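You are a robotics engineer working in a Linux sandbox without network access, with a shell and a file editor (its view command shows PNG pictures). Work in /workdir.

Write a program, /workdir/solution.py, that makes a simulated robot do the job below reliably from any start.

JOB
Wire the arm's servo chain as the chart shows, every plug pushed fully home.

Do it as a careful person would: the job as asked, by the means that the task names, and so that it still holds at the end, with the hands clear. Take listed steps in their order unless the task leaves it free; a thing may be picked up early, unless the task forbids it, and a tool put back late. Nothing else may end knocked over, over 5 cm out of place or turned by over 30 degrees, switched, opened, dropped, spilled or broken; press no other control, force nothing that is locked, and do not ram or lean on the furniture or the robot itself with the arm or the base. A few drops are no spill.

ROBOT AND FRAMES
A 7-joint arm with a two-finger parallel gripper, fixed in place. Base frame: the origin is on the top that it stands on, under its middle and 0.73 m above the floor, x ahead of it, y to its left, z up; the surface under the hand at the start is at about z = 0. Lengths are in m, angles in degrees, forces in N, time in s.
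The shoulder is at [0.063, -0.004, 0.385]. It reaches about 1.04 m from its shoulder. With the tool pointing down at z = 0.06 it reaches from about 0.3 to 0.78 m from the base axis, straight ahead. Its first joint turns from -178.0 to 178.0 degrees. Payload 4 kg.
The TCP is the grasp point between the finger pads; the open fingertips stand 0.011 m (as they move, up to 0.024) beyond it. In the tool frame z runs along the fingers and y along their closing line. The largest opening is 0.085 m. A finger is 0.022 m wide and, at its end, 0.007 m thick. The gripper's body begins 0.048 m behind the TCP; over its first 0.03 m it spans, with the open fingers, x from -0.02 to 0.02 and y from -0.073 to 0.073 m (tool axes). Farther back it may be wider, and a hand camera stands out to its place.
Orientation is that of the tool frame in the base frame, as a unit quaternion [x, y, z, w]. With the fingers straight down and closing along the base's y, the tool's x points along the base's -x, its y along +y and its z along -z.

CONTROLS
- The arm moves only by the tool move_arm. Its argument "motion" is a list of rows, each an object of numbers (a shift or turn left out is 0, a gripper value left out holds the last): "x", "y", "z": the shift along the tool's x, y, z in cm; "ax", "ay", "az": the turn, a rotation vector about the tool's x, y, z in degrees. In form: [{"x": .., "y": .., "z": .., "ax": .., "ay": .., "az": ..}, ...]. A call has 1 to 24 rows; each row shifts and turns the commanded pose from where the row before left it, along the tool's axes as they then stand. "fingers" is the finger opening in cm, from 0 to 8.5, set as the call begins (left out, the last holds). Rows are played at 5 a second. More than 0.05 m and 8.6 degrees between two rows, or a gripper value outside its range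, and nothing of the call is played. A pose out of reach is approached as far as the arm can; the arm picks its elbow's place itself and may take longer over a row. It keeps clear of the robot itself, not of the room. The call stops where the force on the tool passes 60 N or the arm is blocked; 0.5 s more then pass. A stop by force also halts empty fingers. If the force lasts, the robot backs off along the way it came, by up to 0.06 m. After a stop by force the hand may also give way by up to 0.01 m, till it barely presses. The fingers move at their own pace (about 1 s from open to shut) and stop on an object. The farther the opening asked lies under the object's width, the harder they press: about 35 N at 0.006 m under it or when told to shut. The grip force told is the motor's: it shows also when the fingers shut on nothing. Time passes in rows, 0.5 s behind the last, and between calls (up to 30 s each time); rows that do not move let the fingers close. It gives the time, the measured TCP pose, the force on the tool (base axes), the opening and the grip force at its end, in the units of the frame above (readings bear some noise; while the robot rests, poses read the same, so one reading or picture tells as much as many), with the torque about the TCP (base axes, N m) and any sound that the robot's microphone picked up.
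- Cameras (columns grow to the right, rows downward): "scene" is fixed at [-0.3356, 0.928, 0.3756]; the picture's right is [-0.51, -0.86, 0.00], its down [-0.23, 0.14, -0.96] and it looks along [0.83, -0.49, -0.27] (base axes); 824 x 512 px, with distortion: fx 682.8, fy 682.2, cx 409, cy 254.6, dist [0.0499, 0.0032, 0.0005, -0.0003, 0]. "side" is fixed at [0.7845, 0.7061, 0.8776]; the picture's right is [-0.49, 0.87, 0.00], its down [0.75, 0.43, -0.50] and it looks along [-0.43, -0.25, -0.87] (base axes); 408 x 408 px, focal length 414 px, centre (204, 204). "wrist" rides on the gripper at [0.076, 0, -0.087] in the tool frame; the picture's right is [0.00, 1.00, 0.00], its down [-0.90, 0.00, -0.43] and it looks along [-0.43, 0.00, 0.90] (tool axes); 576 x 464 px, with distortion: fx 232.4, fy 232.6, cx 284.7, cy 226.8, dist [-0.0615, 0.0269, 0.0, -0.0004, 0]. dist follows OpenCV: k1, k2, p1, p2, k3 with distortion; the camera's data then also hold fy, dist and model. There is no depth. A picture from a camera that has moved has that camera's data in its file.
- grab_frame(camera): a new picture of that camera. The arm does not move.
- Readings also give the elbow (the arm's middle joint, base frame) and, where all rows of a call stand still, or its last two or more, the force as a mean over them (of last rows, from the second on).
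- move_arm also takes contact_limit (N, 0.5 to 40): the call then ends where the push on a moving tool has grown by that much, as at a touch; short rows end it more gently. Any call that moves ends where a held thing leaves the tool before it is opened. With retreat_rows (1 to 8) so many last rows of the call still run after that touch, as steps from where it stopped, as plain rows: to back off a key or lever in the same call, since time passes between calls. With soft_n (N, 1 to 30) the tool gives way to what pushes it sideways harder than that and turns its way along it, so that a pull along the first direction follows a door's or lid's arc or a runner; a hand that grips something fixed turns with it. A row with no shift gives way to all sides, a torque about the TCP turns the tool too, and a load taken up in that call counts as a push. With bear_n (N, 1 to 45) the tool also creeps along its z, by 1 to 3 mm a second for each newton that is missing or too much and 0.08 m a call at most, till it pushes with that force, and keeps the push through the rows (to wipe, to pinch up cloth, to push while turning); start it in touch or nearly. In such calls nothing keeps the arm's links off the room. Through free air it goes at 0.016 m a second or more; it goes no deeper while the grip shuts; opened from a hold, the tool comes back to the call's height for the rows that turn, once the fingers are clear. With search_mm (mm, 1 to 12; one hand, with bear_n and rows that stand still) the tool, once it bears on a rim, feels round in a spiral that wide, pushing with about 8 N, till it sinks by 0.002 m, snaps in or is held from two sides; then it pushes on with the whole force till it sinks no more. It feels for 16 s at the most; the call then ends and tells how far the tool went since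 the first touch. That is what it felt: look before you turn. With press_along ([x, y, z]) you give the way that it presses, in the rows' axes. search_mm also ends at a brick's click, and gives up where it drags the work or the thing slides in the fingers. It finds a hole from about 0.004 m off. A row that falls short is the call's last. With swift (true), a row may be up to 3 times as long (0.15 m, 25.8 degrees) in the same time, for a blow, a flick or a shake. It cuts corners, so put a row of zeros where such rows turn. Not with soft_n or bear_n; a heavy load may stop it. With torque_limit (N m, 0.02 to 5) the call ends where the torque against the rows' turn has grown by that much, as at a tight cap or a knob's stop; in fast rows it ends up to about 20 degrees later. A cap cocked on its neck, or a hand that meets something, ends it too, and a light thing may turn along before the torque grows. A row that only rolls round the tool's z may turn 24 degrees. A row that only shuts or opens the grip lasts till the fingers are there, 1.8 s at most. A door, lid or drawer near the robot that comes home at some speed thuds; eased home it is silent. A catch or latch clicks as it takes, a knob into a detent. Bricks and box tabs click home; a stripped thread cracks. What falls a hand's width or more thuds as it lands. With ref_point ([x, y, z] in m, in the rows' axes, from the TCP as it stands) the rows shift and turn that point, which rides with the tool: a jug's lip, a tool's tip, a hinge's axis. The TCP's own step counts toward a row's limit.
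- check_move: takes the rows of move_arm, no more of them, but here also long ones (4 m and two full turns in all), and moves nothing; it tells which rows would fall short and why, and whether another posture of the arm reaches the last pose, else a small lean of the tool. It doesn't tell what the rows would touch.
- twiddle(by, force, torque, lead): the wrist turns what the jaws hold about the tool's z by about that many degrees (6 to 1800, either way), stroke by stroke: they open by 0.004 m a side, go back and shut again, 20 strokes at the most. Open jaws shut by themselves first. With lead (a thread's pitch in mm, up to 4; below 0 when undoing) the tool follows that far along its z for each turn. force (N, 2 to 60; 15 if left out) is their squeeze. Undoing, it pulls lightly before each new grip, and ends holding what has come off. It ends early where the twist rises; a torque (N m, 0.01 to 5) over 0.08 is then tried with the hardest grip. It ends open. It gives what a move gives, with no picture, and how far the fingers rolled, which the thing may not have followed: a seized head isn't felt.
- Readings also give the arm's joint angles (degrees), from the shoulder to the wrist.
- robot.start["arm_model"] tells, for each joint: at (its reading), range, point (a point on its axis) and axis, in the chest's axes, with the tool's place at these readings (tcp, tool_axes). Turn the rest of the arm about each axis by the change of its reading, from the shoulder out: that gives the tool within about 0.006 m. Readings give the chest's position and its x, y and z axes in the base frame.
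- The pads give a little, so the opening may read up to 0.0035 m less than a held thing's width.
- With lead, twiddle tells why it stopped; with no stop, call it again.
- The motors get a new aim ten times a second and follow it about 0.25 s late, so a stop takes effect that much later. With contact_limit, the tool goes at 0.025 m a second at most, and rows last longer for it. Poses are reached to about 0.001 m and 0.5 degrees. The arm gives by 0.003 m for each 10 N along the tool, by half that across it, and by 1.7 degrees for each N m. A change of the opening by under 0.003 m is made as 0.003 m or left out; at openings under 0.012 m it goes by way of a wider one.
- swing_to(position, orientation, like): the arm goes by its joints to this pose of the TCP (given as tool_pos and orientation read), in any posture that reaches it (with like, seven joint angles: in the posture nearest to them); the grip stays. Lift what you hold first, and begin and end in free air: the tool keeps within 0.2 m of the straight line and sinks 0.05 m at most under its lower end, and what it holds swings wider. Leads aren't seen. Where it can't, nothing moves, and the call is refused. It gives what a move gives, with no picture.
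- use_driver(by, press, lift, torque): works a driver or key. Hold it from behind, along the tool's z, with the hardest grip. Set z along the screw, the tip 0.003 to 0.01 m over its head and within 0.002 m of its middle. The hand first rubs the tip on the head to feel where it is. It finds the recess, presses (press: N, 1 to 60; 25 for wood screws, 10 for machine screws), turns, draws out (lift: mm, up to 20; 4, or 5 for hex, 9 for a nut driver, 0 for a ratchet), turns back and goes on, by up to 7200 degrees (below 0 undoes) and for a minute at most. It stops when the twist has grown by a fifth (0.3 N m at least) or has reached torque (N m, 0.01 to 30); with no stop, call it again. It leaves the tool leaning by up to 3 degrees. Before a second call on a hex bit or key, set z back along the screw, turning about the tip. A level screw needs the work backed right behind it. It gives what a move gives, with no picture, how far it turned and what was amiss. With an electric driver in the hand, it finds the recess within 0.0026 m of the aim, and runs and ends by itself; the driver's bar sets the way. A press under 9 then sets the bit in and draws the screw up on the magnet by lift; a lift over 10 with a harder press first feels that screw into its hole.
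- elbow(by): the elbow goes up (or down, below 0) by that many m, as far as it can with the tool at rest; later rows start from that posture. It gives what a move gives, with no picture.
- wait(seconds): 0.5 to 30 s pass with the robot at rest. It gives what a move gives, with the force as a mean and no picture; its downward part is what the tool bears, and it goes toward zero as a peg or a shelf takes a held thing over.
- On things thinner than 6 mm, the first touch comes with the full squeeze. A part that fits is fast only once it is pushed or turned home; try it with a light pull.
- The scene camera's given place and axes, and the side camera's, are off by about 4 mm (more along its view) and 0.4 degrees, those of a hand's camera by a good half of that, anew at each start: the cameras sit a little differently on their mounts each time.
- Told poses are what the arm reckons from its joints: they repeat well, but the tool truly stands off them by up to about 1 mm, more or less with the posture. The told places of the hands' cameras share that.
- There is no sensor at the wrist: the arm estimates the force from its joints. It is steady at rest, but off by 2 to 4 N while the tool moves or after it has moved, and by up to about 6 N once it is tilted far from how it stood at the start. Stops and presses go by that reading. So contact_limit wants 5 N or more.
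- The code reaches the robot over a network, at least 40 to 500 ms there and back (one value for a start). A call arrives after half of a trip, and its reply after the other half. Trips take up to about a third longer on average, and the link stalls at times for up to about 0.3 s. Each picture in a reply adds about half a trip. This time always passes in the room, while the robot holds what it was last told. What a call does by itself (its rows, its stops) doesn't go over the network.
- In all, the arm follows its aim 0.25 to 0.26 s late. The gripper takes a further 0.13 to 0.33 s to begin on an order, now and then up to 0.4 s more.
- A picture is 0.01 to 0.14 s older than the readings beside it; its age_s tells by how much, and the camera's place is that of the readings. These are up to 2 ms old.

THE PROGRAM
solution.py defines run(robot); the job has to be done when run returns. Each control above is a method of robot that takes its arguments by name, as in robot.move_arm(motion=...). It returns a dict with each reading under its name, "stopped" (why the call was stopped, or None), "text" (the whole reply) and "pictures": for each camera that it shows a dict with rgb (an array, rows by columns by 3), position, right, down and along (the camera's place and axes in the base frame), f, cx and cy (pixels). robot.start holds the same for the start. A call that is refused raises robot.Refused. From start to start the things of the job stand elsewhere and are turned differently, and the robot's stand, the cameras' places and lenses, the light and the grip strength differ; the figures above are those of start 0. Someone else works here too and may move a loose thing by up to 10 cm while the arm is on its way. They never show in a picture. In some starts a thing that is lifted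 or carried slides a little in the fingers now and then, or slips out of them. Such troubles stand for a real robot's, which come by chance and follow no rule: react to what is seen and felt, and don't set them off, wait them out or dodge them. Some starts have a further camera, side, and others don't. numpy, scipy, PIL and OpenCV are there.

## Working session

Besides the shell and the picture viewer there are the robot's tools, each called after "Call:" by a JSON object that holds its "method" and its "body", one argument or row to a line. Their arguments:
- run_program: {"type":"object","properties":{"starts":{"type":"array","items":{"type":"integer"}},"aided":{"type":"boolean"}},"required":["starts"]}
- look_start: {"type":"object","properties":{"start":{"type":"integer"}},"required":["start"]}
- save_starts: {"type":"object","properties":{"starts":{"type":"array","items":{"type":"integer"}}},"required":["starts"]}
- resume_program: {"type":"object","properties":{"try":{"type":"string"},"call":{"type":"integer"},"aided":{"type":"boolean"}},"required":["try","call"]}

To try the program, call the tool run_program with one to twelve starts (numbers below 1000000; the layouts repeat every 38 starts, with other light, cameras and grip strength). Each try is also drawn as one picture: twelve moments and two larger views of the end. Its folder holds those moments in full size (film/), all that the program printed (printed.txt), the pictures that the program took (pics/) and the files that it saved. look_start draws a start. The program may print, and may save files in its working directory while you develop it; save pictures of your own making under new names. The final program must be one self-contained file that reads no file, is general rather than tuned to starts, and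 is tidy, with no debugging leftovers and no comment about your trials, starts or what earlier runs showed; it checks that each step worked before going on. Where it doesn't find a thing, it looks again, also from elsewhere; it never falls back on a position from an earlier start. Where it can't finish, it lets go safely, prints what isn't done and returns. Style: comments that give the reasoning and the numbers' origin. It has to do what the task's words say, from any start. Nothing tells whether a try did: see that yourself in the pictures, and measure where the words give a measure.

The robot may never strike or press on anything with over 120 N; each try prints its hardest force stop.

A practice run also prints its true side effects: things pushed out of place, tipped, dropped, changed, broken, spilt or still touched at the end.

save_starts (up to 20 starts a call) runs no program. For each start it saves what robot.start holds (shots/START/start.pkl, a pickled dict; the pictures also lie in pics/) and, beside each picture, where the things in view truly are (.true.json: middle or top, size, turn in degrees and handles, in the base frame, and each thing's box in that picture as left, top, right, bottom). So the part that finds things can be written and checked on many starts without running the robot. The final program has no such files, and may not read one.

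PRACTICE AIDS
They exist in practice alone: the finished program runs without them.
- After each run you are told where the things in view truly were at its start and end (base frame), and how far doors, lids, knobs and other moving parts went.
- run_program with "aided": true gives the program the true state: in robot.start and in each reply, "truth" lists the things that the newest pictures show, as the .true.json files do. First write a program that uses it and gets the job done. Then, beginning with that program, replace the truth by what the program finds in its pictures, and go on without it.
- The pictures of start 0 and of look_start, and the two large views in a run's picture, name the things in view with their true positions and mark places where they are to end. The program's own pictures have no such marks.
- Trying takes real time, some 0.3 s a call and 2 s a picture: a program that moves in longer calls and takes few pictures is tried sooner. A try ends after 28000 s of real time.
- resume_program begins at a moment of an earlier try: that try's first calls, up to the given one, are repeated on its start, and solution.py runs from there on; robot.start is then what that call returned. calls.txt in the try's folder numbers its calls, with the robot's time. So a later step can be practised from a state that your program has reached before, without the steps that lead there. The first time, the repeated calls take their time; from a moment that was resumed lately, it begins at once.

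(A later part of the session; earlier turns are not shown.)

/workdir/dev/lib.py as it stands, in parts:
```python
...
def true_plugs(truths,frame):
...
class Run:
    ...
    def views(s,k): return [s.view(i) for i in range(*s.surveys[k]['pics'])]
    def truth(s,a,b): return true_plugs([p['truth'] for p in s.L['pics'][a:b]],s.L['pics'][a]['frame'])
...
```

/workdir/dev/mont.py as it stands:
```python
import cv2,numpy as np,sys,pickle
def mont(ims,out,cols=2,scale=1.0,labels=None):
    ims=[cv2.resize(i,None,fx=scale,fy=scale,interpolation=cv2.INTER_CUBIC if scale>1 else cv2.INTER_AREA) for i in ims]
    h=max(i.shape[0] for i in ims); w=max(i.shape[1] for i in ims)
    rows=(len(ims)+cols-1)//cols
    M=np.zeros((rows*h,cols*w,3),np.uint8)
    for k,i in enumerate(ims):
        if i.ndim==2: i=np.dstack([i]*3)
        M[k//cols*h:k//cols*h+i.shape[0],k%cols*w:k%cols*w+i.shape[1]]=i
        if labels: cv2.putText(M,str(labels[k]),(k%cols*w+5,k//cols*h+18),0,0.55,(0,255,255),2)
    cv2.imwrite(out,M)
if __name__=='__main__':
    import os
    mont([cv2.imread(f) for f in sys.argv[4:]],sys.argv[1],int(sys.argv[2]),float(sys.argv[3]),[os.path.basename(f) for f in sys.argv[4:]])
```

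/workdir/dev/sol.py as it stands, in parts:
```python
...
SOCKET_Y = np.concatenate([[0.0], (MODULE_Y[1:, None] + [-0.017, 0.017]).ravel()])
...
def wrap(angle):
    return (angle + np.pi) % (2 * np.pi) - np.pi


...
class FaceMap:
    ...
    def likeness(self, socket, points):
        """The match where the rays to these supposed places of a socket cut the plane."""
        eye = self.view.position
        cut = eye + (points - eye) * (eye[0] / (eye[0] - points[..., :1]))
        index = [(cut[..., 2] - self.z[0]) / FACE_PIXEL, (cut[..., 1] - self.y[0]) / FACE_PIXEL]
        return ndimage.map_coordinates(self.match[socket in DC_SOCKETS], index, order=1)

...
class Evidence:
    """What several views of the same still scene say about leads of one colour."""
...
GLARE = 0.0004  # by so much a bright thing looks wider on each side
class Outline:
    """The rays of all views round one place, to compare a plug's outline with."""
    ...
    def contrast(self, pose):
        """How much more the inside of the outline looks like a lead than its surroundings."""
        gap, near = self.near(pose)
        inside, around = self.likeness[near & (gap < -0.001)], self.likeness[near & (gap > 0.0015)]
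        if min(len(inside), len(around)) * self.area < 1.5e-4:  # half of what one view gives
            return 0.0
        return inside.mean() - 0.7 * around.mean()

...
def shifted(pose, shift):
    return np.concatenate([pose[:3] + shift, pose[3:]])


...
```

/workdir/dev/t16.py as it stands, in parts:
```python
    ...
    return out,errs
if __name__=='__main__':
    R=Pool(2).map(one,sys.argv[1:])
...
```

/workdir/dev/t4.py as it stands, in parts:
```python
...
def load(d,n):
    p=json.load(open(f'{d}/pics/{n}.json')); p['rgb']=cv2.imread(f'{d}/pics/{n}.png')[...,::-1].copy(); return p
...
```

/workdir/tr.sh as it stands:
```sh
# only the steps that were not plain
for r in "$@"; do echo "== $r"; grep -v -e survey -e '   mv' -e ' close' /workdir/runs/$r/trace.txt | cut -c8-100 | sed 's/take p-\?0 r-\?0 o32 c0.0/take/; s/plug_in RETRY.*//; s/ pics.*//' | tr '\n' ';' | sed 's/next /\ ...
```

```bash
cd /workdir; ls runs dev shots | head -150; cat dev/lib.py dev/sv.py; sh tr.sh 014_start0 014_start1 014_start2 014_start3
```

```text
dev:
base.py
geo.py
hook.py
lib.py
mont.py
rails.pkl
run_collect.py
sol.py
sv.py
t1.py
t10.py
t11.py
t12.py
t13.py
t14.py
t15.py
t16.py
t2.py
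t3.py
t4.py
t5.py
t6.py
t7.py
t8.py
t9.py

runs:
003_start0
004_start0
005_start0
006_start0
007_start0
008_start0
008_start15
008_start28
008_start4
009_start0
009_start16
009_start23
009_start29
009_start3
009_start33
009_start6
009_start9
010_start0
010_start4
011_start0
011_start28
011_start4
012_start0
012_start1
012_start28
012_start4
013_start0
014_start0
014_start1
014_start2
014_start3

shots:
0
1
10
11
12
13
14
15
16
17
18
19
2
20
21
22
23
24
25
26
27
28
29
3
30
31
32
33
34
35
36
4
5
6
7
8
9
import glob,sys,pickle,time,json
sys.path.insert(0,'/workdir/dev')
from mont import mont
_src=''.join(open(f).read() for f in sorted(glob.glob('/workdir/src/[a-y]_*.py')))
open('/workdir/dev/sol.py','w').write(_src)
import sol
from sol import *
def true_plugs(truths,frame):
    out={}
    for t in truths:
        if not t: continue
        for th in (t if isinstance(t,list) else t['things']):
            if th['name'] in('bus plug','power plug'):
                c=seen_from(frame,np.array([th['centre']]))[0]; yaw=wrap(np.radians(th['yaw']-90)-frame[2])
                c=c+heading(yaw)*(0.0025 if th['name']=='bus plug' else 0.001)
                out[tuple(th['centre'])]=('white' if th['name']=='bus plug' else 'red',c,yaw,th['tilt'],th['size'],th['foot_top_z'])
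    return list(out.values())
def draw_plug(im,v,pose,col=(0,0,255),sc=1,off=(0,0)):
    p=Plug('white',pose); c=grid([-1,1],[-1,1],[-1,1])
    px=((v.project(pose[:3]+(c*BODY_HALF)@p.axes.T)-off+0.5)*sc-0.5)
    if np.abs(px).max()>5000: return
    for i,j in itertools.combinations(range(8),2):
        if np.abs(c[i]-c[j]).sum()==2: cv2.line(im,tuple((px[i]*16).astype(int)),tuple((px[j]*16).astype(int)),col,1,cv2.LINE_AA,4)
def crop(v,c,half=24,sc=5,img=None):
    o=np.round(v.project(c)).astype(int)-half
    src=np.clip(v.rgb[...,::-1],0,255) if img is None else np.dstack([img]*3)*255
    src=cv2.copyMakeBorder(src.astype(np.uint8),200,200,200,200,0)
    o=np.clip(o,-200,500)
    return cv2.resize(src[o[1]+200:o[1]+200+2*half,o[0]+200:o[0]+200+2*half],None,fx=sc,fy=sc,interpolation=cv2.INTER_CUBIC),o
import os
class Run:
    def __init__(s,name):
        s.d=f'/workdir/runs/{name}'; s.L=pickle.load(open(s.d+'/log.pkl','rb'))
        s.files=[f for f in sorted(glob.glob(s.d+'/pics/*_wrist.png'),key=lambda f:int(os.path.basename(f).split('_')[0])) if not os.path.basename(f).startswith('000')]
        s.surveys=[e for e in s.L['ev'] if e['kind']=='survey']
    def pic(s,i): return dict(s.L['pics'][i],rgb=cv2.imread(s.files[i])[...,::-1].copy())
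    def view(s,i,on_hand=True):
        p=s.pic(i); return View(p,p['frame'],p['mount'],on_hand)
    def views(s,k): return [s.view(i) for i in range(*s.surveys[k]['pics'])]
    def truth(s,a,b): return true_plugs([p['truth'] for p in s.L['pics'][a:b]],s.L['pics'][a]['frame'])
    def drawn(s,k,which=2,lines=True):
        v=s.views(k)[which]; im=v.rgb[...,::-1].astype(np.uint8).copy()
        cols=[(0,255,255),(255,0,0),(255,0,255),(0,140,255),(255,255,0),(0,255,0)]
        for (pl,cab,c),col in zip(s.surveys[k]['leads'] if lines else [],cols):
            for q in v.project(cab[::2]):
                if abs(q).max()<2000: cv2.circle(im,tuple(np.round(q).astype(int)),1,col,-1)
        return im
from lib import *
r=Run(sys.argv[1]); ims=[];lab=[]
for a in sys.argv[2:]:
    if a[0]=='s':
        k=int(a[1:]); vs=r.views(k)[-5:]
        # top-down mosaic on the plane z=0.012 from the inner views
        P=plane((0,0,0.012),(0,-1,0),(-1,0,0),np.arange(-0.56,-0.06,0.0009),np.arange(-0.26,0.01,0.0009))
        v=min(vs,key=lambda v:np.linalg.norm(v.position[:2]-(0.05,0.3)))
        im=v.sample(v.rgb,P)[...,::-1]; im=(255*(np.clip(im/np.percentile(im,99),0,1))**0.8).astype(np.uint8).copy()
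        cols=[(0,255,255),(255,0,0),(255,0,255),(0,140,255),(255,255,0),(0,255,0)]
        for (pl,cab,c),col in zip(r.surveys[k]['leads'],cols):
            q=v.position+(cab-v.position)*((v.position[2]-0.012)/(v.position[2]-cab[:,2:]))
            for x,y,_ in q[::3]: cv2.circle(im,(int((0.56-y)/0.0009),int((0.26-x)/0.0009)),1,col,-1)
        ims.append(im)
    else: ims.append(cv2.resize(r.pic(int(a))['rgb'][90:330,64:508,::-1],(556,300),interpolation=cv2.INTER_CUBIC))
    lab.append(a)
mont(ims,'/workdir/m.png',3 if len(ims)>4 or len(ims)==3 else 2,1.0,lab)
== 014_start0

5<-(149 184 8|4) ; take w15.8; got#31 [-7 0 20]; pre#32 [-8 1 22 y-0 t92]; home;
6<-(73 291 8|-33) ; take p0 r0 o32 c0.6 w15.8 e0,32,12; got#58 [-8 1 21]; pre#59 [-9 1 20]; home;
7<-(130 436 8|-14) ; take p6 r-8 o32 c0.8 w16.6; got#76 [-16 1 24]; pre#77 [-16 1 24]; blocked; blocked; blocked; blocked; blocked; blocked; !stop1;;
7<-(118 436 8|-57) ; take p-12 r-8 o32 c1.2 w16.9; got#85 [-11 1 21]; pre#86 [-12 1 21]; stuck; !stop1;;
7<-(121 434 8|-61) ; take p0 r0 o25 c0.2 w16.6; got#94 [4 1 21]; shifted to (117.2 441.4 190.1|-60 -0 -0);
7<-(164 390 8|-70) ; take p-12 r-8 o32 c1.2 w16.9; got#102 [-12 -0 20]; pre#103 [-12 -0 21]; blocked; blocked; blocked; blocked; blocked; blocked;;
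7<-(161 390 13|-71) ; take p-4 r-0 o32 c0.0 w15.8; got#116 [-6 1 22]; pre#117 [-7 0 22 y-1 t92]; home;
8<-(78 372 8|42) ; take p0 r0 o32 c0.6 w15.8 e40,0,0; got#134 [-7 -0 20]; pre#135 [-7 1 21]; home;
== 014_start1

6<-(88 308 8|-23) ; take p12 r-15 o32 c2.0 w16.8; got#49 [-10 -2 28]; pre#50 [-9 -2 29]; blocked; stuck; !stop4;;
3<-(72 295 11|-32) SHIFT;
3<-(76 304 8|-44) SHIFT; take p0 r0 o20 c1.1 w3.2; got#65 [-97 2 21 y2 t87]; shifted to (141.9 234.5 190.1|-47 -0 -0);
3<-(89 285 8|-53) ; !stop2;
3<-(83 280 8|-51) ; take p6 r-15 o32 c2.1 w16.8 e40,-0,0; got#89 [-8 -1 26]; !stop2; !stop4;;
3<-(117 229 12|-45) SHIFT; take p0 r0 o20 c0.9 w3.2; got#97 [-18 -71 17 y-96 t85]; shifted to (186.2 196.9 189.9|49 0 -0);
3<-(137 238 8|-57) ; take p0 r0 o20 c0.8 w3.2; got#105 [-39 -46 17 y-72 t90]; shifted to (186.1 200.9 189.9|16 0 0);
3<-(153 203 8|25) ;
3<-(126 189 8|20) ; take p0 r0 o26 c0.8 w15.9 e-40,0,0; got#120 [-6 -0 21]; pre#121 [-6 -0 21]; home;
== 014_start2

5<-(168 173 8|-24) ; take w16.1; got#31 [-6 -0 21]; pre#32 [-6 0 22 y0 t93]; home;
4<-(86 433 8|-57) ; take w15.1; got#67 [-6 0 21]; pre#68 [-6 0 21 y44 t90]; blocked; blocked; blocked; blocked; blocked; blocked;;
4<-(54 413 8|-50) ; take p6 r0 o22 c0.4 w14.9; got#81 [-6 -0 20 y-91 t86]; pre#82 [-6 -0 20 y-88 t86]; blocked; blocked; blocked; blocked; blocked; blocked; !stop3;;
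7<-(85 418 8|-66) ; take p0 r0 o13 c0.9 w2.9; got#90 [-38 2 20 y-87 t89]; shifted to (100.3 384.8 189.6|-67 0 -0);
4<-(57 412 8|-54) ; take p12 r0 o32 c0.2 w15.1; got#98 [-6 -1 21 y-25 t90]; pre#99 [-6 -1 21 y74 t91]; blocked; blocked; blocked; blocked; blocked; blocked;;
4<-(57 411 8|-56) ; take p12 r0 o32 c0.2 w14.9; got#107 [-7 0 22 y-11 t90]; pre#108 [-6 0 22 y101 t90]; blocked; blocked; blocked; blocked; blocked; blocked;;
4<-(58 409 8|-59) ; take p15 r0 o32 c0.3 w14.9; got#116 [-6 -0 21 y-103 t90]; shifted to (82.6 369.2 185.3|-59 15 0);
7<-(116 431 8|-78) ; take p12 r-15 o32 c1.6 w16.1; got#124 [-5 -1 28 y180 t90]; pre#125 [-4 -1 27 y-176 t90]; blocked; blocked; stuck; !stop2;;
== 014_start3

3<-(26 259 8|-15) ; take p6 r0 o32 c0.8 w16.0; got#49 [-13 -1 22]; pre#50 [-12 -1 22]; home;
6<-(35 305 8|-21) SHIFT; take p0 r0 o20 c0.8 w2.7; got#58 [-40 -1 20]; !stop3; shifted to (67.6 292.3 189.9|-21 0 -0);
6<-(39 306 8|-23) SHIFT; take p15 r0 o32 c0.8 w16.0; got#66 [-18 -0 25]; !pop; shifted to (90.7 283.8 185.0|-23 15 -0);
5<-(49 354 8|-42) SHIFT; take p30 r15 o25 c1.1 w16.0; got#74 [-5 -1 29]; shifted to (88.5 269.2 166.8|-42 30 15);
```

```bash
cd /workdir; ls runs/014_start0 runs/014_start0/film; ls v pics | head -30; cat runs/014_start0/printed.txt | head; python -c "
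import json
t=json.load(open('shots/0/pics/000_scene.true.json'))
for th in (t if isinstance(t,list) else t['things']): print(th)
" | cut -c1-400 | head -30
```

```text
runs/014_start0:
calls.txt
film
film.png
log.pkl
pics
printed.txt
solution.py
trace.txt

runs/014_start0/film:
00_0s.png
01_27s.png
02_68s.png
03_115s.png
04_142s.png
05_196s.png
06_282s.png
07_353s.png
08_449s.png
09_595s.png
10_742s.png
11_930s.png
pics:

v:
a.png
b.png
sc0.png
sc12.png
sc18.png
sc24.png
sc30.png
sc36.png
sc6.png
wr0.png
wr12.png
wr24.png
wr36.png
2 OUT to 3 IN: the plug did not sit right in the fingers
2 OUT to 3 IN: the plug did not sit right in the fingers
2 OUT to 3 IN: the plug did not sit right in the fingers
All five leads are plugged in.
{'name': 'power lead', 'centre': [0.614, 0.551, 0.003], 'corners': [[0.561, 0.483, 0.008], [0.605, 0.464, 0.008], [0.654, 0.607, 0.002], [0.625, 0.62, 0.002]], 'top_z': 0.008, 'box': [260, 300, 362, 321]}
{'name': 'power plug', 'centre': [0.598, 0.446, 0.008], 'size': [0.016, 0.015, 0.044], 'yaw': 158.0, 'tilt': 90, 'foot_top_z': [0.0, 0.015], 'box': [360, 295, 386, 306]}
{'name': 'power plug', 'centre': [0.553, 0.464, 0.008], 'size': [0.016, 0.015, 0.044], 'yaw': 158.0, 'tilt': 90, 'foot_top_z': [0.0, 0.015], 'box': [362, 305, 390, 317]}
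{'name': 'bus lead', 'centre': [0.427, 0.568, 0.003], 'corners': [[0.407, 0.634, 0.002], [0.409, 0.483, 0.008], [0.457, 0.486, 0.008], [0.438, 0.636, 0.002]], 'top_z': 0.008, 'box': [298, 333, 413, 375]}
{'name': 'bus plug', 'centre': [0.458, 0.465, 0.008], 'size': [0.016, 0.015, 0.047], 'yaw': -176.0, 'tilt': 90, 'foot_top_z': [0.0, 0.015], 'box': [392, 323, 422, 339]}
{'name': 'bus plug', 'centre': [0.41, 0.462, 0.008], 'size': [0.016, 0.015, 0.047], 'yaw': -176.0, 'tilt': 90, 'foot_top_z': [0.0, 0.015], 'box': [411, 333, 441, 350]}
{'name': 'bus lead', 'centre': [0.328, 0.503, 0.003], 'corners': [[0.309, 0.57, 0.002], [0.308, 0.419, 0.008], [0.356, 0.421, 0.008], [0.341, 0.571, 0.002]], 'top_z': 0.008, 'box': [378, 348, 496, 394]}
{'name': 'bus plug', 'centre': [0.357, 0.399, 0.008], 'size': [0.016, 0.015, 0.047], 'yaw': -177.0, 'tilt': 90, 'foot_top_z': [0.0, 0.015], 'box': [470, 337, 500, 354]}
{'name': 'bus plug', 'centre': [0.309, 0.397, 0.008], 'size': [0.016, 0.015, 0.047], 'yaw': -177.0, 'tilt': 90, 'foot_top_z': [0.0, 0.015], 'box': [493, 348, 524, 366]}
{'name': 'bus lead', 'centre': [0.181, 0.55, 0.004], 'corners': [[0.164, 0.617, 0.002], [0.159, 0.466, 0.009], [0.208, 0.467, 0.008], [0.199, 0.614, 0.002]], 'top_z': 0.009, 'box': [405, 400, 546, 466]}
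{'name': 'bus plug', 'centre': [0.208, 0.446, 0.008], 'size': [0.016, 0.015, 0.047], 'yaw': -178.0, 'tilt': 90, 'foot_top_z': [0.0, 0.015], 'box': [513, 387, 549, 409]}
{'name': 'bus plug', 'centre': [0.159, 0.444, 0.008], 'size': [0.016, 0.015, 0.047], 'yaw': -179.0, 'tilt': 88, 'foot_top_z': [0.0, 0.016], 'box': [543, 405, 580, 427]}
{'name': 'bus lead', 'centre': [0.137, 0.473, 0.003], 'corners': [[0.1, 0.533, 0.002], [0.139, 0.386, 0.008], [0.186, 0.401, 0.008], [0.131, 0.542, 0.002]], 'top_z': 0.008, 'box': [503, 395, 614, 472]}
{'name': 'bus plug', 'centre': [0.192, 0.38, 0.008], 'size': [0.016, 0.015, 0.047], 'yaw': -164.0, 'tilt': 90, 'foot_top_z': [0.0, 0.015], 'box': [569, 379, 597, 402]}
{'name': 'bus plug', 'centre': [0.146, 0.366, 0.008], 'size': [0.016, 0.015, 0.047], 'yaw': -162.0, 'tilt': 90, 'foot_top_z': [0.0, 0.015], 'box': [608, 391, 635, 415]}
{'name': 'wiring chart', 'centre': [0.345, 0.107, 0.133], 'size': [0.42, 0.193, 0.265], 'yaw': 169.0, 'tilt': 0, 'foot_top_z': [0.0, 0.265], 'box': [521, 128, 816, 373]}
```

View /workdir/start0/pics/000_scene.png

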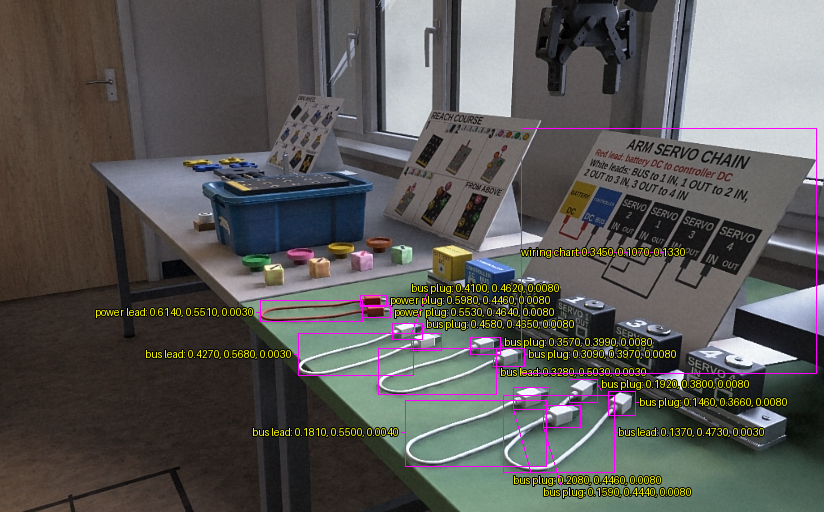

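```bash
cd /workdir/dev; cat > t17.py <<'E'
from lib import *
r=Run(sys.argv[1]); k=int(sys.argv[2]); last=None
for i,p in enumerate(r.L['pics']):
    if not p['truth']: continue
    for col,c,yaw,tilt,size,ft in true_plugs([p['truth']],r.L['pics'][-1]['frame']):
        if c[0]<0.03 and abs(c[1]-SOCKET_Y[k])<0.012 and c[2]>0.03:
            s='%.0f %.0f %.0f y%.0f t%.0f'%(*(c*1e3),np.degrees(yaw),tilt)
            if s!=last: print(i,'%.0f'%p['clock'],s,ft); last=s
E
python t17.py 014_start1 5; grep -n -e '!' -e next -e take -e ' mv.*[a-z]\{5\}' ../runs/014_start1/trace.txt | cut -c1-190 | sed -n 8,60p; head -c 1500 ../runs/014_start1/calls.txt; grep -c . ../runs/014_start1/calls.txt; grep -i -n pop ../runs/014_start1/calls.txt | head
```

```text
33 207 14 297 42 y-0 t90 [0.035, 0.05]
66 458 14 296 42 y-3 t91 [0.034, 0.05]
90 635 17 295 41 y-8 t92 [0.033, 0.05]
97 674 17 294 41 y-9 t92 [0.033, 0.05]
98 691 17 295 41 y-8 t91 [0.033, 0.05]
105 728 17 295 42 y-8 t91 [0.033, 0.05]
113 794 17 295 42 y-7 t91 [0.034, 0.05]
139 959 17 295 42 y-6 t91 [0.034, 0.05]
26: 181.9  take p0 r0 o32 c0.0 w15.9
31: 196.3    mv (6.2 298.2 63.6|0 2 0) at (17.4 297.5 63.6|0 0 -0) F [15.3 -1.2 -5.8] w 15.9  ['heard: snap']
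35: 216.7 next 2<-(84 117 8|48) 
37: 245.3  take p0 r0 o32 c0.0 w15.9
42: 257.8    mv (3.9 122.2 61.8|0 2 0) at (16.4 121.7 62.3|0 0 -0) F [15.4 -4.3 -5.1] w 15.9  ['heard: snap']
46: 278.1 next 6<-(88 308 8|-23) 
48: 307.1  take p12 r-15 o32 c2.0 w16.8
61: 337.1  !stop4
62: 337.1    mv (102.1 308.7 39.2|-22 12 -15) at (102.1 308.7 39.2|-22 12 -15) F [-2.5 -1.5  3.2] w 15.9 stopped in row 6: the force on the tool changed by as much as was asked; the commande
65: 357.7 next 3<-(72 295 11|-32) SHIFT
67: 399.6 take RETRY the fingers did not close on the lead alone pics 58 58
70: 413.2 next 3<-(76 304 8|-44) SHIFT
72: 441.8  take p0 r0 o20 c1.1 w3.2
76: 467.8 next 3<-(89 285 8|-53) 
78: 497.7  !stop2
79: 497.7    mv (92.4 282.4 38.4|-52 0 0) at (92.4 282.4 38.4|-52 0 0) F [-1.5 -0.5  1.8] w 32.4 stopped in row 4: the force on the tool changed by as much as was asked; the commanded pose n
80: 507.5 take RETRY the fingers did not close on the lead alone pics 73 73
83: 519.5 next 6<-(95 320 8|-35) 
85: 546.4  take p0 r0 o22 c0.3 w15.9
90: 559.3    mv (6.0 332.0 62.6|0 2 0) at (16.9 331.4 62.4|0 1 -0) F [16.1  2.4 -5.3] w 15.9  ['heard: snap']
94: 580.7 next 3<-(83 280 8|-51) 
96: 613.5  take p6 r-15 o32 c2.1 w16.8 e40,-0,0
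98: 617.5  !stop2
99: 617.5    mv (125.5 237.0 33.0|-51 6 -15) at (125.5 237.0 33.0|-51 6 -15) F [-0.9 -2.   1.1] w 16.8 stopped in row 4: the force on the tool changed by as much as was asked; the commanded 
100: 622.4  !stop4
101: 622.4    mv (131.9 223.2 33.0|-51 7 -15) at (131.9 223.2 33.0|-51 7 -15) F [-3.3  0.7  1.2] w 16.8 stopped in row 3: the force on the tool changed by as much as was asked; the commanded
104: 646.2 next 3<-(117 229 12|-45) SHIFT
106: 673.6  take p0 r0 o20 c0.9 w3.2
110: 701.5 next 3<-(137 238 8|-57) 
112: 727.7  take p0 r0 o20 c0.8 w3.2
116: 754.5 next 3<-(153 203 8|25) 
118: 791.5 take RETRY the fingers did not close on the lead alone pics 113 113
121: 804.8 next 3<-(126 189 8|20) 
123: 831.6  take p0 r0 o26 c0.8 w15.9 e-40,0,0
128: 844.1    mv (6.8 195.5 63.2|0 2 0) at (17.1 195.6 63.0|0 0 -0) F [14.9 -0.9 -6.1] w 15.9  ['heard: snap']
132: 865.3 next 4<-(133 353 8|32) 
134: 892.2  take p0 r0 o32 c0.0 w15.9
139: 908.9    mv (4.2 229.6 62.2|0 2 0) at (16.4 229.5 63.0|0 0 -0) F [17.4 -0.8 -3.9] w 15.9  ['heard: snap']
143: 930.6 next 7<-(88 389 8|-50) 
145: 953.8  take p0 r0 o32 c0.0 w15.9
150: 965.0    mv (3.0 400.0 63.5|0 2 0) at (15.3 399.4 63.3|0 -0 -0) F [16.3 -0.6 -5.6] w 15.9  ['heard: snap']
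154: 984.9 next 8<-(138 483 8|5) 
156:1008.1  take p0 r0 o32 c0.0 w15.9
161:1023.3    mv (3.6 433.8 63.8|0 2 -0) at (15.9 433.5 63.6|0 -0 -0) F [16.2  1.  -5.9] w 15.9  ['heard: snap']
165:1043.7 next 9<-(113 543 8|-57) 
167:1066.3  take p0 r0 o32 c0.0 w15.9
172:1078.8    mv (5.3 502.0 63.6|0 2 0) at (16.8 501.4 63.4|0 0 -0) F [13.6 -0.4 -6.6] w 15.9  ['heard: snap']
1 1.6 s move_arm
2 4.7 s move_arm
3 5.8 s elbow
4 6.1 s grab_frame
5 8.5 s move_arm
6 8.8 s grab_frame
7 11.3 s move_arm
8 11.6 s grab_frame
9 13.5 s move_arm
10 13.8 s grab_frame
11 15.6 s move_arm
12 15.8 s grab_frame
13 18.3 s move_arm
14 18.7 s grab_frame
15 23.9 s move_arm
16 24.2 s grab_frame
17 26.6 s move_arm
18 26.8 s grab_frame
19 28.9 s move_arm
20 29.2 s grab_frame
21 31.4 s move_arm
22 31.6 s grab_frame
23 33.8 s move_arm
24 34.0 s grab_frame
25 52.2 s move_arm
26 52.5 s grab_frame
27 53.9 s move_arm
28 54.2 s grab_frame
29 56.6 s move_arm
30 60.8 s move_arm
31 62.7 s move_arm
32 63.0 s grab_frame
33 69.0 s move_arm
34 69.2 s grab_frame
35 70.4 s move_arm
36 71.9 s move_arm
37 73.1 s move_arm
38 74.2 s move_arm
39 75.6 s move_arm
40 77.2 s move_arm
41 83.1 s move_arm
42 84.8 s move_arm
43 85.1 s grab_frame
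44 87.2 s move_arm
45 87.5 s grab_frame
46 90.3 s move_arm
47 90.6 s grab_frame
48 92.8 s move_arm
49 93.1 s grab_frame
50 95.2 s move_arm
51 95.5 s grab_frame
52 111.5 s move_arm
53 111.8 s grab_frame
54 113.1 s move_arm
55 113.3 s grab_frame
56 115.7 s move_arm
57 119.8 s move_arm
58 121.4 s move_arm
59 121.7 s grab_frame
60 125.9 s move_arm
61 126.2 s grab_frame
62 128.1 s move_arm
63 129.6 s move_arm
64 130.8 s move_arm
65 132.0 s move_arm
66 133.4 s move_arm
67 134.7 s move_arm
68 140.5 s move_arm
69 142.2 s move_arm
70 142.5 s grab_frame
71 144.7 s move_arm
72 144.9 s grab_frame
73 147.2 s move_arm
74 147.5 s grab_frame
75 150.3 s move_arm
76 150.6 s grab476
```

```bash
cd /workdir/dev; cat > t18.py <<'E'
from lib import *
R=pickle.load(open('rails.pkl','rb'))
for s in range(37):
    fr=R[s]; 
    fr=fr if np.ndim(fr)==1 else fr[0]
    T=[json.load(open(f)) for f in glob.glob(f'/workdir/shots/{s}/pics/*.true.json')]
    P=sorted(true_plugs(T,np.array(fr)),key=lambda p:p[1][1])
    print('%2d'%s,' '.join('%s%3.0f/%3.0f%+4.0f'%('r' if p[0]=='red' else ' ',p[1][1]*1e3,p[1][0]*1e3,np.degrees(p[2])) for p in P if p[0]=='white'))
E
python t18.py
```

```text
 0  124/151  +4  172/148  +4  225/ 85  +3  273/ 84  +3  374/133  +2  391/ 67 +16  423/131  +1  437/ 53 +18
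 1   85/ 87  -1  135/ 87  +3  188/104 -35  229/133 -26  313/147 +26  356/127 +26  443/166  -2  491/167  -2
 2  119/150 -24  163/169 -24  262/101 +17  304/101 +18  376/ 68 -14  416/ 82 -14  494/180 +38  532/151 +38
 3  175/132 -31  215/156 -31  278/ 28 -18  323/ 42 -18  402/ 69 +25  445/ 49 +25  517/ 75  -0  565/ 74  -0
 4  117/ 87 -29  159/110 -29  250/113  +7  297/108  +7  360/ 69  +4  402/ 67  -2  469/107 -22  512/127 -22
 5  131/111 -22  175/132 -21  272/ 76  -8  320/ 83  -8  395/ 93  +7  443/ 87  +7  460/198 -33  500/224 -33
 6   92/ 63 -18  137/ 79 -18  192/ 45  +6  240/ 41  +6  304/ 87 +10  351/ 79 +10  396/138  -1  444/139  -1
 7  110/ 89 -17  155/104 -17  244/ 94 -38  282/123 -38  386/150 -28  428/173 -28  531/161 -20  575/179 -20
 8  129/105 -12  176/115 -12  234/100 -25  276/120 -25  338/101 +29  379/ 78 +29  432/132  +1  480/131  +1
 9   41/ 49  -1   88/ 51  -1  156/ 29 -15  202/ 41 -14  330/ 53 +20  374/ 36 +20  462/ 42 +41  499/ 11 +41
10  128/139 -34  168/165 -34  271/ 98 -29  313/123 -29  382/107  +7  429/101  +7  532/ 52  -7  580/ 58  -7
11  127/ 68  +4  175/ 64  +5  281/119  -7  329/125  -7  378/135 +14  424/123 +14  499/118  -1  547/119  -1
12  124/ 38 -27  166/ 60 -27  307/ 99 -12  354/109 -12  420/ 64 -14  465/ 76 -14  478/195  +2  526/194  +2
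13  104/ 69  -2  152/ 71  -2  277/ 75  -7  325/ 82  -7  370/125  +0  418/124  +0  514/155 +16  560/142 +16
14   82/ 85 -40  119/116 -40  199/113  +8  247/108  +7  315/143  -6  361/148  -4  424/200 +11  471/192 +11
15  146/ 88 -36  178/123 -28  237/ 99 -25  281/119 -25  373/140  -2  421/142  -2  439/ 63 -15  486/ 75 -15
16  119/101 -19  149/113 -12  240/111 -31  281/134 -31  366/ 98 +15  412/ 85 +15  521/122 +13  568/110 +13
17  140/162  -1  186/166  +0  254/110 -22  300/125 -21  360/130 -12  407/139 -14  462/ 96 -35  504/121 -34
18  101/123 +20  153/128 +13  221/ 76 +15  258/ 71 +16  346/ 41  -9  393/ 49  -9  515/ 65  +2  563/ 64  +2
19  131/119 -28  173/142 -28  251/ 74 +12  299/ 64 +12  339/182 +31  380/157 +32  394/ 63  -1  442/ 64  +0
20   89/ 84  +4  137/ 81  +4  209/ 64  -0  256/ 71  -0  306/139 -34  351/145 -26  462/ 68 -18  508/ 83 -18
21  120/ 86 -19  166/ 95 -18  254/ 51 -13  301/ 61 -13  405/ 98 +36  444/ 70 +36  528/ 84 +18  574/ 69 +18
22  153/ 85 -26  196/106 -26  285/132 +24  329/111 +24  402/ 69 +24  445/ 50 +24  490/133  -5  538/137  -5
23  114/133 -17  160/147 -17  289/ 86 +21  334/ 69 +21  402/ 63 +10  449/ 55 +10  498/ 49  -3  547/ 52  -3
24   84/113 -26  128/134 -29  196/ 67 -19  242/ 83 -19  337/146  -5  385/151  -5  479/ 43  -0  527/ 43  -0
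25  128/ 87  -9  175/ 95  -9  216/ 92  +4  264/ 89  +4  346/ 78 +16  392/ 65 +16  466/ 86  +9  513/ 79  +9
26   79/ 11 +19  126/ -5 +19  172/ 52 +11  219/ 42 +11  284/  2 +24  328/-17 +24  475/-73 +10  522/-82 +10
27  137/128 -30  178/153 -29  249/110 -38  287/139 -38  356/143 -20  402/159 -20  425/ 71  +1  473/ 70  +1
28  153/ 42  +1  201/ 41  +1  248/ 90 +22  292/ 72 +22  398/ 87 +21  443/ 71 +21  511/142  -2  558/144  -2
29   66/ 82 -15  113/ 94 -14  250/ 82 +21  295/ 64 +21  332/132 -19  377/147 -19  390/ 37  +7  437/ 32  +7
30   47/ 56  +4   95/ 53  +4  175/131  -3  223/133  -3  323/ 74 -24  367/ 93 -24  492/ 77 +11  539/ 68 +11
31   -4/ 76  +8   43/ 62  +4  114/ 86 -22  148/ 97 -17  260/104 -23  305/122 -23  380/115  +5  428/111  +5
32  120/137 -19  165/152 -19  219/ 84 -26  262/105 -26  356/ 83  -1  405/ 84  -1  434/165 -12  481/175 -12
33  102/ 60 -32  143/ 85 -32  248/ 84 -32  289/110 -32  385/113 -27  427/133 -27  439/200 -13  486/211 -13
34  119/134 +28  162/112 +28  274/ 51  -3  322/ 55  -3  398/ 68 +22  444/ 54 +23  509/107  -8  545/ 99  +6
35   60/ 53 -35   99/ 81 -35  213/ 41  -3  261/ 43  -3  416/ 72 +14  460/ 55 +16  532/ 92-102  571/109 +51
36   73/ 44 -12  120/ 54 -12  258/ 63  +9  306/ 56 +10  363/131 -41  402/161 -39  540/ 61 -33  581/ 87 -33
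```

```bash
cd /workdir/dev; grep -e next -e survey ../runs/014_start2/trace.txt | cut -c1-120 | head -20; python sv.py 014_start2 s2 s3 s4 s5 s6 s7; cat ../runs/0{09,1}*/trace.txt | grep -o 'take p-\?[0-9]* r-\?0 .* w1[4-7].[0-9]' | grep -o 'w1.*' | sort | uniq -c
```

```text
  39.9 survey 0 pics 6 11 cpu 18 costs [11, 12, 8, 8, 8] []
  39.9 next 1<-(130 21 8|-31) 
 109.2 survey 1 pics 15 20 cpu 12 costs [8, 11, 8, 8, 13] [[1]]
 109.2 next 0<-(81 -24 8|39) 
 170.9 survey 2 pics 24 29 cpu 14 costs [9, 11, 8, 8, 8] [[0, 1]]
 170.9 next 5<-(168 173 8|-24) 
 241.7 survey 3 pics 33 38 cpu 16 costs [9, 8, 11, 7, 6] [[0, 1], [5]]
 241.7 next 2<-(124 129 8|65) 
 311.3 survey 4 pics 42 47 cpu 16 costs [9, 12, 7, 8, 7] [[0, 1], [2, 5]]
 311.3 next 6<-(100 315 8|18) 
 379.1 survey 5 pics 51 56 cpu 15 costs [9, 12, 9, 7, 7] [[0, 1], [6], [2, 5]]
 379.1 next 3<-(68 248 8|20) 
 445.9 survey 6 pics 60 65 cpu 16 costs [9, 11, 10, 7, 7] [[0, 1], [3, 6], [2, 5]]
 445.9 next 4<-(86 433 8|-57) 
 595.3 survey 7 pics 69 79 cpu 35 costs [12, 11, 10, 8, 8] [[0, 1], [3, 6], [2, 5]]
 595.3 next 4<-(54 413 8|-50) 
 716.7 survey 8 pics 83 88 cpu 14 costs [9, 11, 13, 7, 7] [[0, 1], [3, 6], [2, 5]]
 716.7 next 7<-(85 418 8|-66) 
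 778.0 survey 9 pics 91 96 cpu 17 costs [9, 12, 10, 8, 8] [[0, 1], [3, 6], [2, 5]]
 778.0 next 4<-(57 412 8|-54) 
      3 w14.9
      2 w15.1
     18 w15.8
     20 w15.9
     20 w16.0
     15 w16.1
      1 w16.6cat: '../runs/009*/trace.txt': No such file or directory
```

View /workdir/m.png

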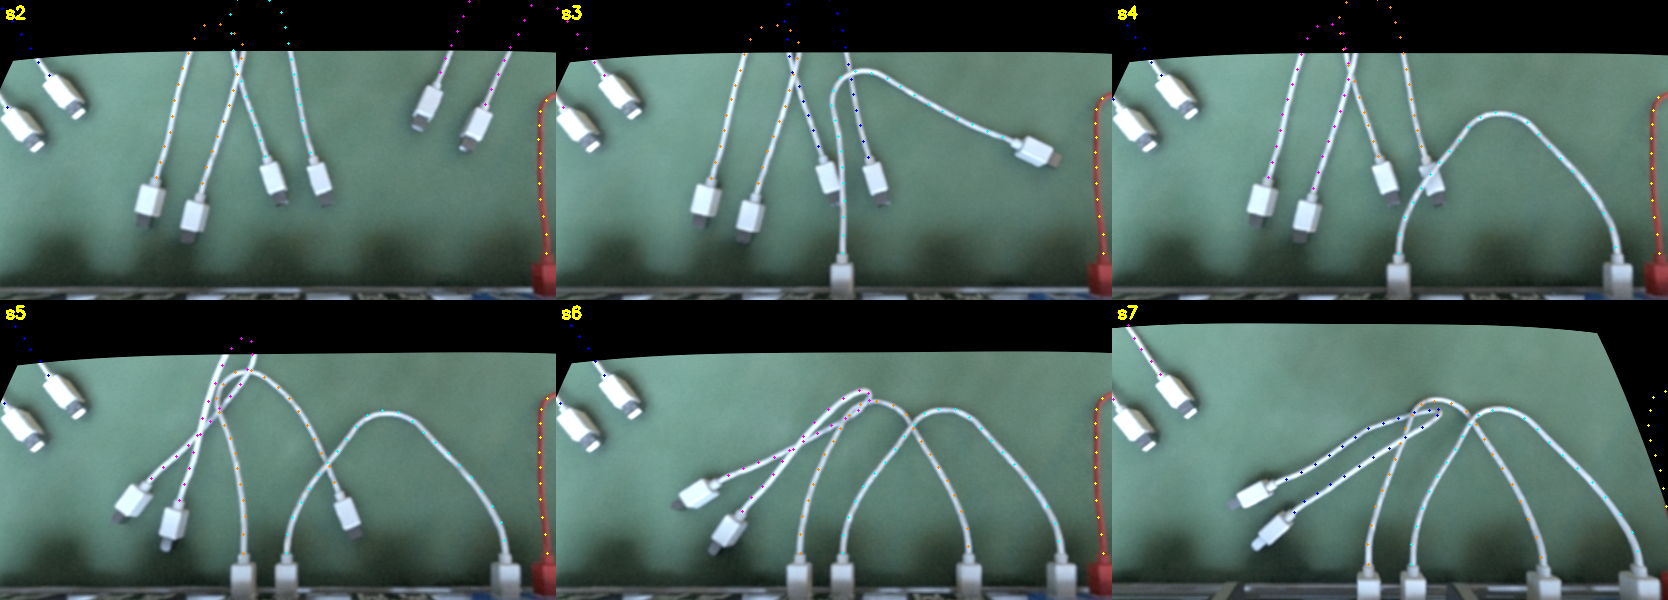

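```bash
cd /workdir/dev; cat > t19.py <<'E'
from lib import *
from multiprocessing import Pool
def edge(o,pose,blur=0.001):
    gap,near=o.near(pose,3.5*blur)
    g=(gap[near]-GLARE)/blur; l=o.likeness[near]
    return ((l-0.5)@(-g*np.exp(-g**2/2))-(1-l)@special.expit(-3*g-3))
def one(a):
    name,k=a; r=Run(name); vs=r.views(k)[-5:]; T=r.truth(*r.surveys[k]['pics']); out=[]
    E={c:Evidence(vs,c) for c in('red','white')}
    for s,(c,pose) in r.surveys[k]['seated'].items():
        t=[p for p in T if p[1][0]<0.03 and abs(p[1][1]-SOCKET_Y[s])<0.012 and p[1][2]>0.03]
        if not t: continue
        o=Outline(E[c],pose[:3],0.001)
        gaps=np.arange(-0.002,0.008,0.0005)
        f=[o.contrast(shifted(pose,(g,0,0))) for g in gaps]
        e=[max(edge(o,shifted(pose,(g,dy,0))) for dy in(-0.001,0,0.001)) for g in gaps]
        out.append((name,k,s,t[0][1][0]*1e3-13,gaps[np.argmax(f)]*1e3,gaps[np.argmax(e)]*1e3,max(f)))
    return out
if __name__=='__main__':
    jobs=[(n,k) for n in sys.argv[1:] for k in range(2,len(Run(n).surveys),2)]
    with Pool(2) as p: res=sum(p.map(one,jobs),[])
    for n in sys.argv[1:]:
        for s in range(10):
            q=[x for x in res if x[0]==n and x[2]==s]
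            if q: print(n,s,'true',' '.join('%.0f'%x[3] for x in q),'| con',' '.join('%.1f'%x[4] for x in q),'| edge',' '.join('%.1f'%x[5] for x in q),'| min %.2f'%min(x[6] for x in q))
E
time OMP_NUM_THREADS=1 python t19.py 014_start0 014_start1 014_start3 012_start28
```

```text
014_start0 0 true -1 -1 -1 -1 -1 -1 -1 | con -0.5 -0.5 -0.5 -0.5 -0.5 -0.5 -0.5 | edge 0.0 0.0 -0.5 0.0 0.0 -0.5 0.0 | min 0.89
014_start0 1 true -1 -1 -1 -1 -1 -1 -1 | con 0.5 0.5 0.5 0.5 0.5 0.5 0.5 | edge 1.0 1.0 0.5 1.0 1.0 1.0 1.0 | min 0.89
014_start0 2 true -2 -2 -2 -2 -1 -1 | con 0.5 0.5 0.5 0.5 -0.5 0.5 | edge 0.0 0.0 0.0 0.0 0.0 0.5 | min 0.93
014_start0 3 true -2 -1 -1 -1 -1 | con -0.5 0.5 0.5 -0.5 0.5 | edge -0.5 -0.5 -0.5 -0.5 -0.5 | min 0.79
014_start0 4 true -2 -1 -1 -1 | con -0.5 0.5 -0.5 0.5 | edge -0.5 -0.5 -0.5 -0.5 | min 0.89
014_start0 5 true -1 -1 -1 -1 -1 -1 | con 0.5 -0.5 -0.5 0.5 -0.5 0.5 | edge 0.0 -0.5 -0.5 -0.5 -0.5 0.0 | min 0.89
014_start0 6 true -2 -2 -2 -2 -2 | con -0.5 -0.5 -0.5 -0.5 0.5 | edge -0.5 -0.5 -0.5 -0.5 0.0 | min 0.89
014_start0 7 true -1 -1 | con 0.5 0.5 | edge 0.0 0.5 | min 0.91
014_start0 8 true -1 | con 0.5 | edge 0.0 | min 0.92
014_start0 9 true -0 | con 0.5 | edge 0.0 | min 0.92
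014_start1 0 true 0 0 0 0 0 0 0 0 0 | con -0.5 -0.5 -0.5 -0.5 -0.5 -0.5 -0.5 -0.5 -0.5 | edge 0.0 0.5 0.5 0.0 0.0 0.0 0.0 0.0 0.0 | min 0.89
014_start1 1 true 0 0 0 0 0 0 0 0 0 | con 0.5 0.5 0.5 0.5 0.5 0.5 0.5 0.5 0.5 | edge 0.5 0.5 1.0 1.0 1.0 1.0 0.5 0.5 0.5 | min 0.94
014_start1 2 true 1 1 1 1 1 1 1 1 | con 0.5 0.5 0.5 0.5 0.5 -0.5 0.5 -0.5 | edge 0.0 0.0 0.0 0.0 0.0 -0.5 0.0 0.0 | min 0.94
014_start1 3 true 1 1 1 | con -0.5 0.5 -0.5 | edge -0.5 -0.5 -0.5 | min 0.87
014_start1 4 true 1 1 | con 0.5 -0.5 | edge -0.5 -0.5 | min 0.92
014_start1 5 true 1 1 1 4 4 4 4 4 | con 0.5 0.5 0.5 3.0 3.0 3.0 3.0 2.5 | edge -0.5 0.0 0.0 -2.0 -2.0 -2.0 -2.0 -2.0 | min 0.61
014_start1 6 true 1 1 1 1 1 | con -0.5 0.5 -0.5 -0.5 -0.5 | edge -0.5 -0.5 -0.5 -0.5 -0.5 | min 0.94
014_start1 7 true 1 1 | con -0.5 -0.5 | edge -0.5 -0.5 | min 0.94
014_start1 8 true 1 | con 0.5 | edge 0.0 | min 0.95
014_start1 9 true 1 | con -0.5 | edge -0.5 | min 0.90
014_start3 0 true -1 -1 -1 -1 -1 -1 -1 | con 0.5 0.5 0.5 0.5 -0.5 0.5 -0.5 | edge 0.5 0.5 0.5 0.5 0.5 0.5 0.5 | min 0.90
014_start3 1 true -1 -1 -1 -1 -1 -1 -1 | con 1.5 1.5 1.5 1.5 1.5 1.5 1.5 | edge 2.0 1.5 1.5 1.5 1.5 1.5 1.5 | min 0.88
014_start3 2 true -2 -2 -2 -2 -2 -2 | con 0.5 0.5 0.5 0.5 0.5 0.5 | edge 0.5 0.5 0.5 0.5 0.5 0.5 | min 0.92
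014_start3 3 true -2 -2 -2 -1 -1 | con 0.5 1.5 0.5 0.5 0.5 | edge 0.5 0.5 0.5 0.0 0.0 | min 0.84
014_start3 4 true -2 -2 | con 0.5 0.5 | edge 0.0 0.0 | min 0.92
014_start3 5 true -2 5 -2 -2 -2 | con 0.5 7.5 0.5 0.5 0.5 | edge 0.0 7.0 0.0 0.0 0.0 | min 0.62
014_start3 6 true -2 -2 -2 | con 0.5 0.5 0.5 | edge 0.0 -0.5 0.0 | min 0.83
014_start3 7 true -2 -1 | con 0.5 0.5 | edge 0.5 0.5 | min 0.92
014_start3 8 true -1 | con 0.5 | edge 0.5 | min 0.91
014_start3 9 true -2 | con 0.5 | edge 0.0 | min 0.88
012_start28 0 true 1 1 1 1 1 | con 0.5 0.5 0.5 0.5 0.5 | edge 0.5 0.5 0.5 0.5 0.5 | min 0.91
012_start28 1 true 0 0 1 1 1 1 | con 0.5 1.5 1.5 1.5 1.5 1.5 | edge 1.0 1.5 1.5 1.0 1.0 1.5 | min 0.92
012_start28 2 true 0 0 0 0 | con -0.5 -0.5 -0.5 -0.5 | edge 0.0 0.5 0.0 0.5 | min 0.92
012_start28 3 true 0 0 0 0 | con 0.5 0.5 -0.5 0.5 | edge 0.0 0.5 0.0 0.0 | min 0.84
012_start28 4 true 0 0 | con 0.5 -0.5 | edge 0.0 0.0 | min 0.92
012_start28 5 true 0 0 0 0 0 | con 0.5 0.5 0.5 0.5 0.5 | edge 0.0 0.0 0.0 0.0 0.0 | min 0.91
012_start28 6 true 0 0 | con -0.5 -0.5 | edge 0.0 -0.5 | min 0.90
012_start28 7 true -0 | con -0.5 | edge 0.0 | min 0.93
012_start28 8 true -0 | con -0.5 | edge 0.0 | min 0.93
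real	0m16.066s
user	0m29.423s
sys	0m0.843s
```

```bash
cd /workdir/dev; cat > t20.py <<'E'
from lib import *
rows=[]
for n in sys.argv[1:]:
    r=Run(n); S=r.surveys
    for a,b in zip(S,S[1:]):
        new=set(b['seated'])-set(a['seated'])
        if len(new)!=1: continue
        s=new.pop()
        lb=[l for l in b['leads'] if any(p[2]==s for p in l[0]) and any(p[2] is None for p in l[0])]
        if not lb: continue
        m=[p for p in lb[0][0] if p[2] is None][0][1]
        cl=[e for e in r.L['ev'] if e['kind']=='close' and a['pics'][1]<=e['pics'][0]<b['pics'][0]][-1]['pose']
        la=min(a['leads'],key=lambda l:min(np.linalg.norm(p[1][:2]-cl[:2]) for p in l[0]))
        m0=max(la[0],key=lambda p:np.linalg.norm(p[1][:2]-cl[:2]))[1]
        d=np.array([0.013,SOCKET_Y[s]])-cl[:2]
        rows.append([*d*1e3,np.degrees(cl[3]),*(m-m0)[:2]*1e3,np.degrees(wrap(m[3]-m0[3])),np.degrees(m[3]),(m0[1]-SOCKET_Y[s])*1e3])
rows=np.array(sorted(rows,key=lambda r:r[1])); np.set_printoptions(suppress=True,linewidth=200); print(np.round(rows).astype(int))
E
python t20.py 014_start0 014_start1 014_start2 014_start3 012_start28 012_start4
```

```text
[[-119 -157    2   -1    0  -15  -14  206]
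 [ -71 -151   28   -7  -12  -72  -44  193]
 [ -86 -137   25   -8   -8  -71  -48  181]
 [-120 -122   32  -19   -4  -82  -50  163]
 [ -13  -63  -16    0   -1   -7  -21  110]
 [ -70  -62    3   -8   -1  -41  -38  110]
 [ -94  -53    6  -12    5  -47  -40  100]
 [-125  -49    5  -21   12  -62  -57   97]
 [-133  -49    1  -15   10  -62  -62   98]
 [ -73  -42    3  -12    6  -37  -33   89]
 [ -87  -34  -21  -11   12  -31  -53   77]
 [-165  -28  -19  -17   27  -65  -83   73]
 [ -96  -21   25  -25   11  -49  -25   66]
 [ -47   -1   -3   -3   -2    1    8  -42]
 [ -82   12  -36   -1    1   -1  -51  -54]
 [ -87   18   18  -32  -25    3   20  -59]
 [ -85   28  -28  -20   -4   48   21  -69]
 [-169   42   36    0  -36   44   82  -80]
 [-138   47  -21  -39  -21   69   46  -92]
 [ -41   54    3   -6    0   31   42 -130]
 [ -52   67   16   -3    1   18   35 -112]
 [-117   67  -31  -25   -4   71   39 -108]
 [-168   99  -28  -26   -7   70   41 -141]
 [-135  113    4  -11    0   63   68 -162]
 [-155  124  -24  -24   -1   89   65 -168]
 [ -78  129    9  -12   -1   42   48 -180]
 [ -50  130    5   -4    3   40   43 -177]
 [ -44  136  -47   -2   15   82   29 -179]]
```

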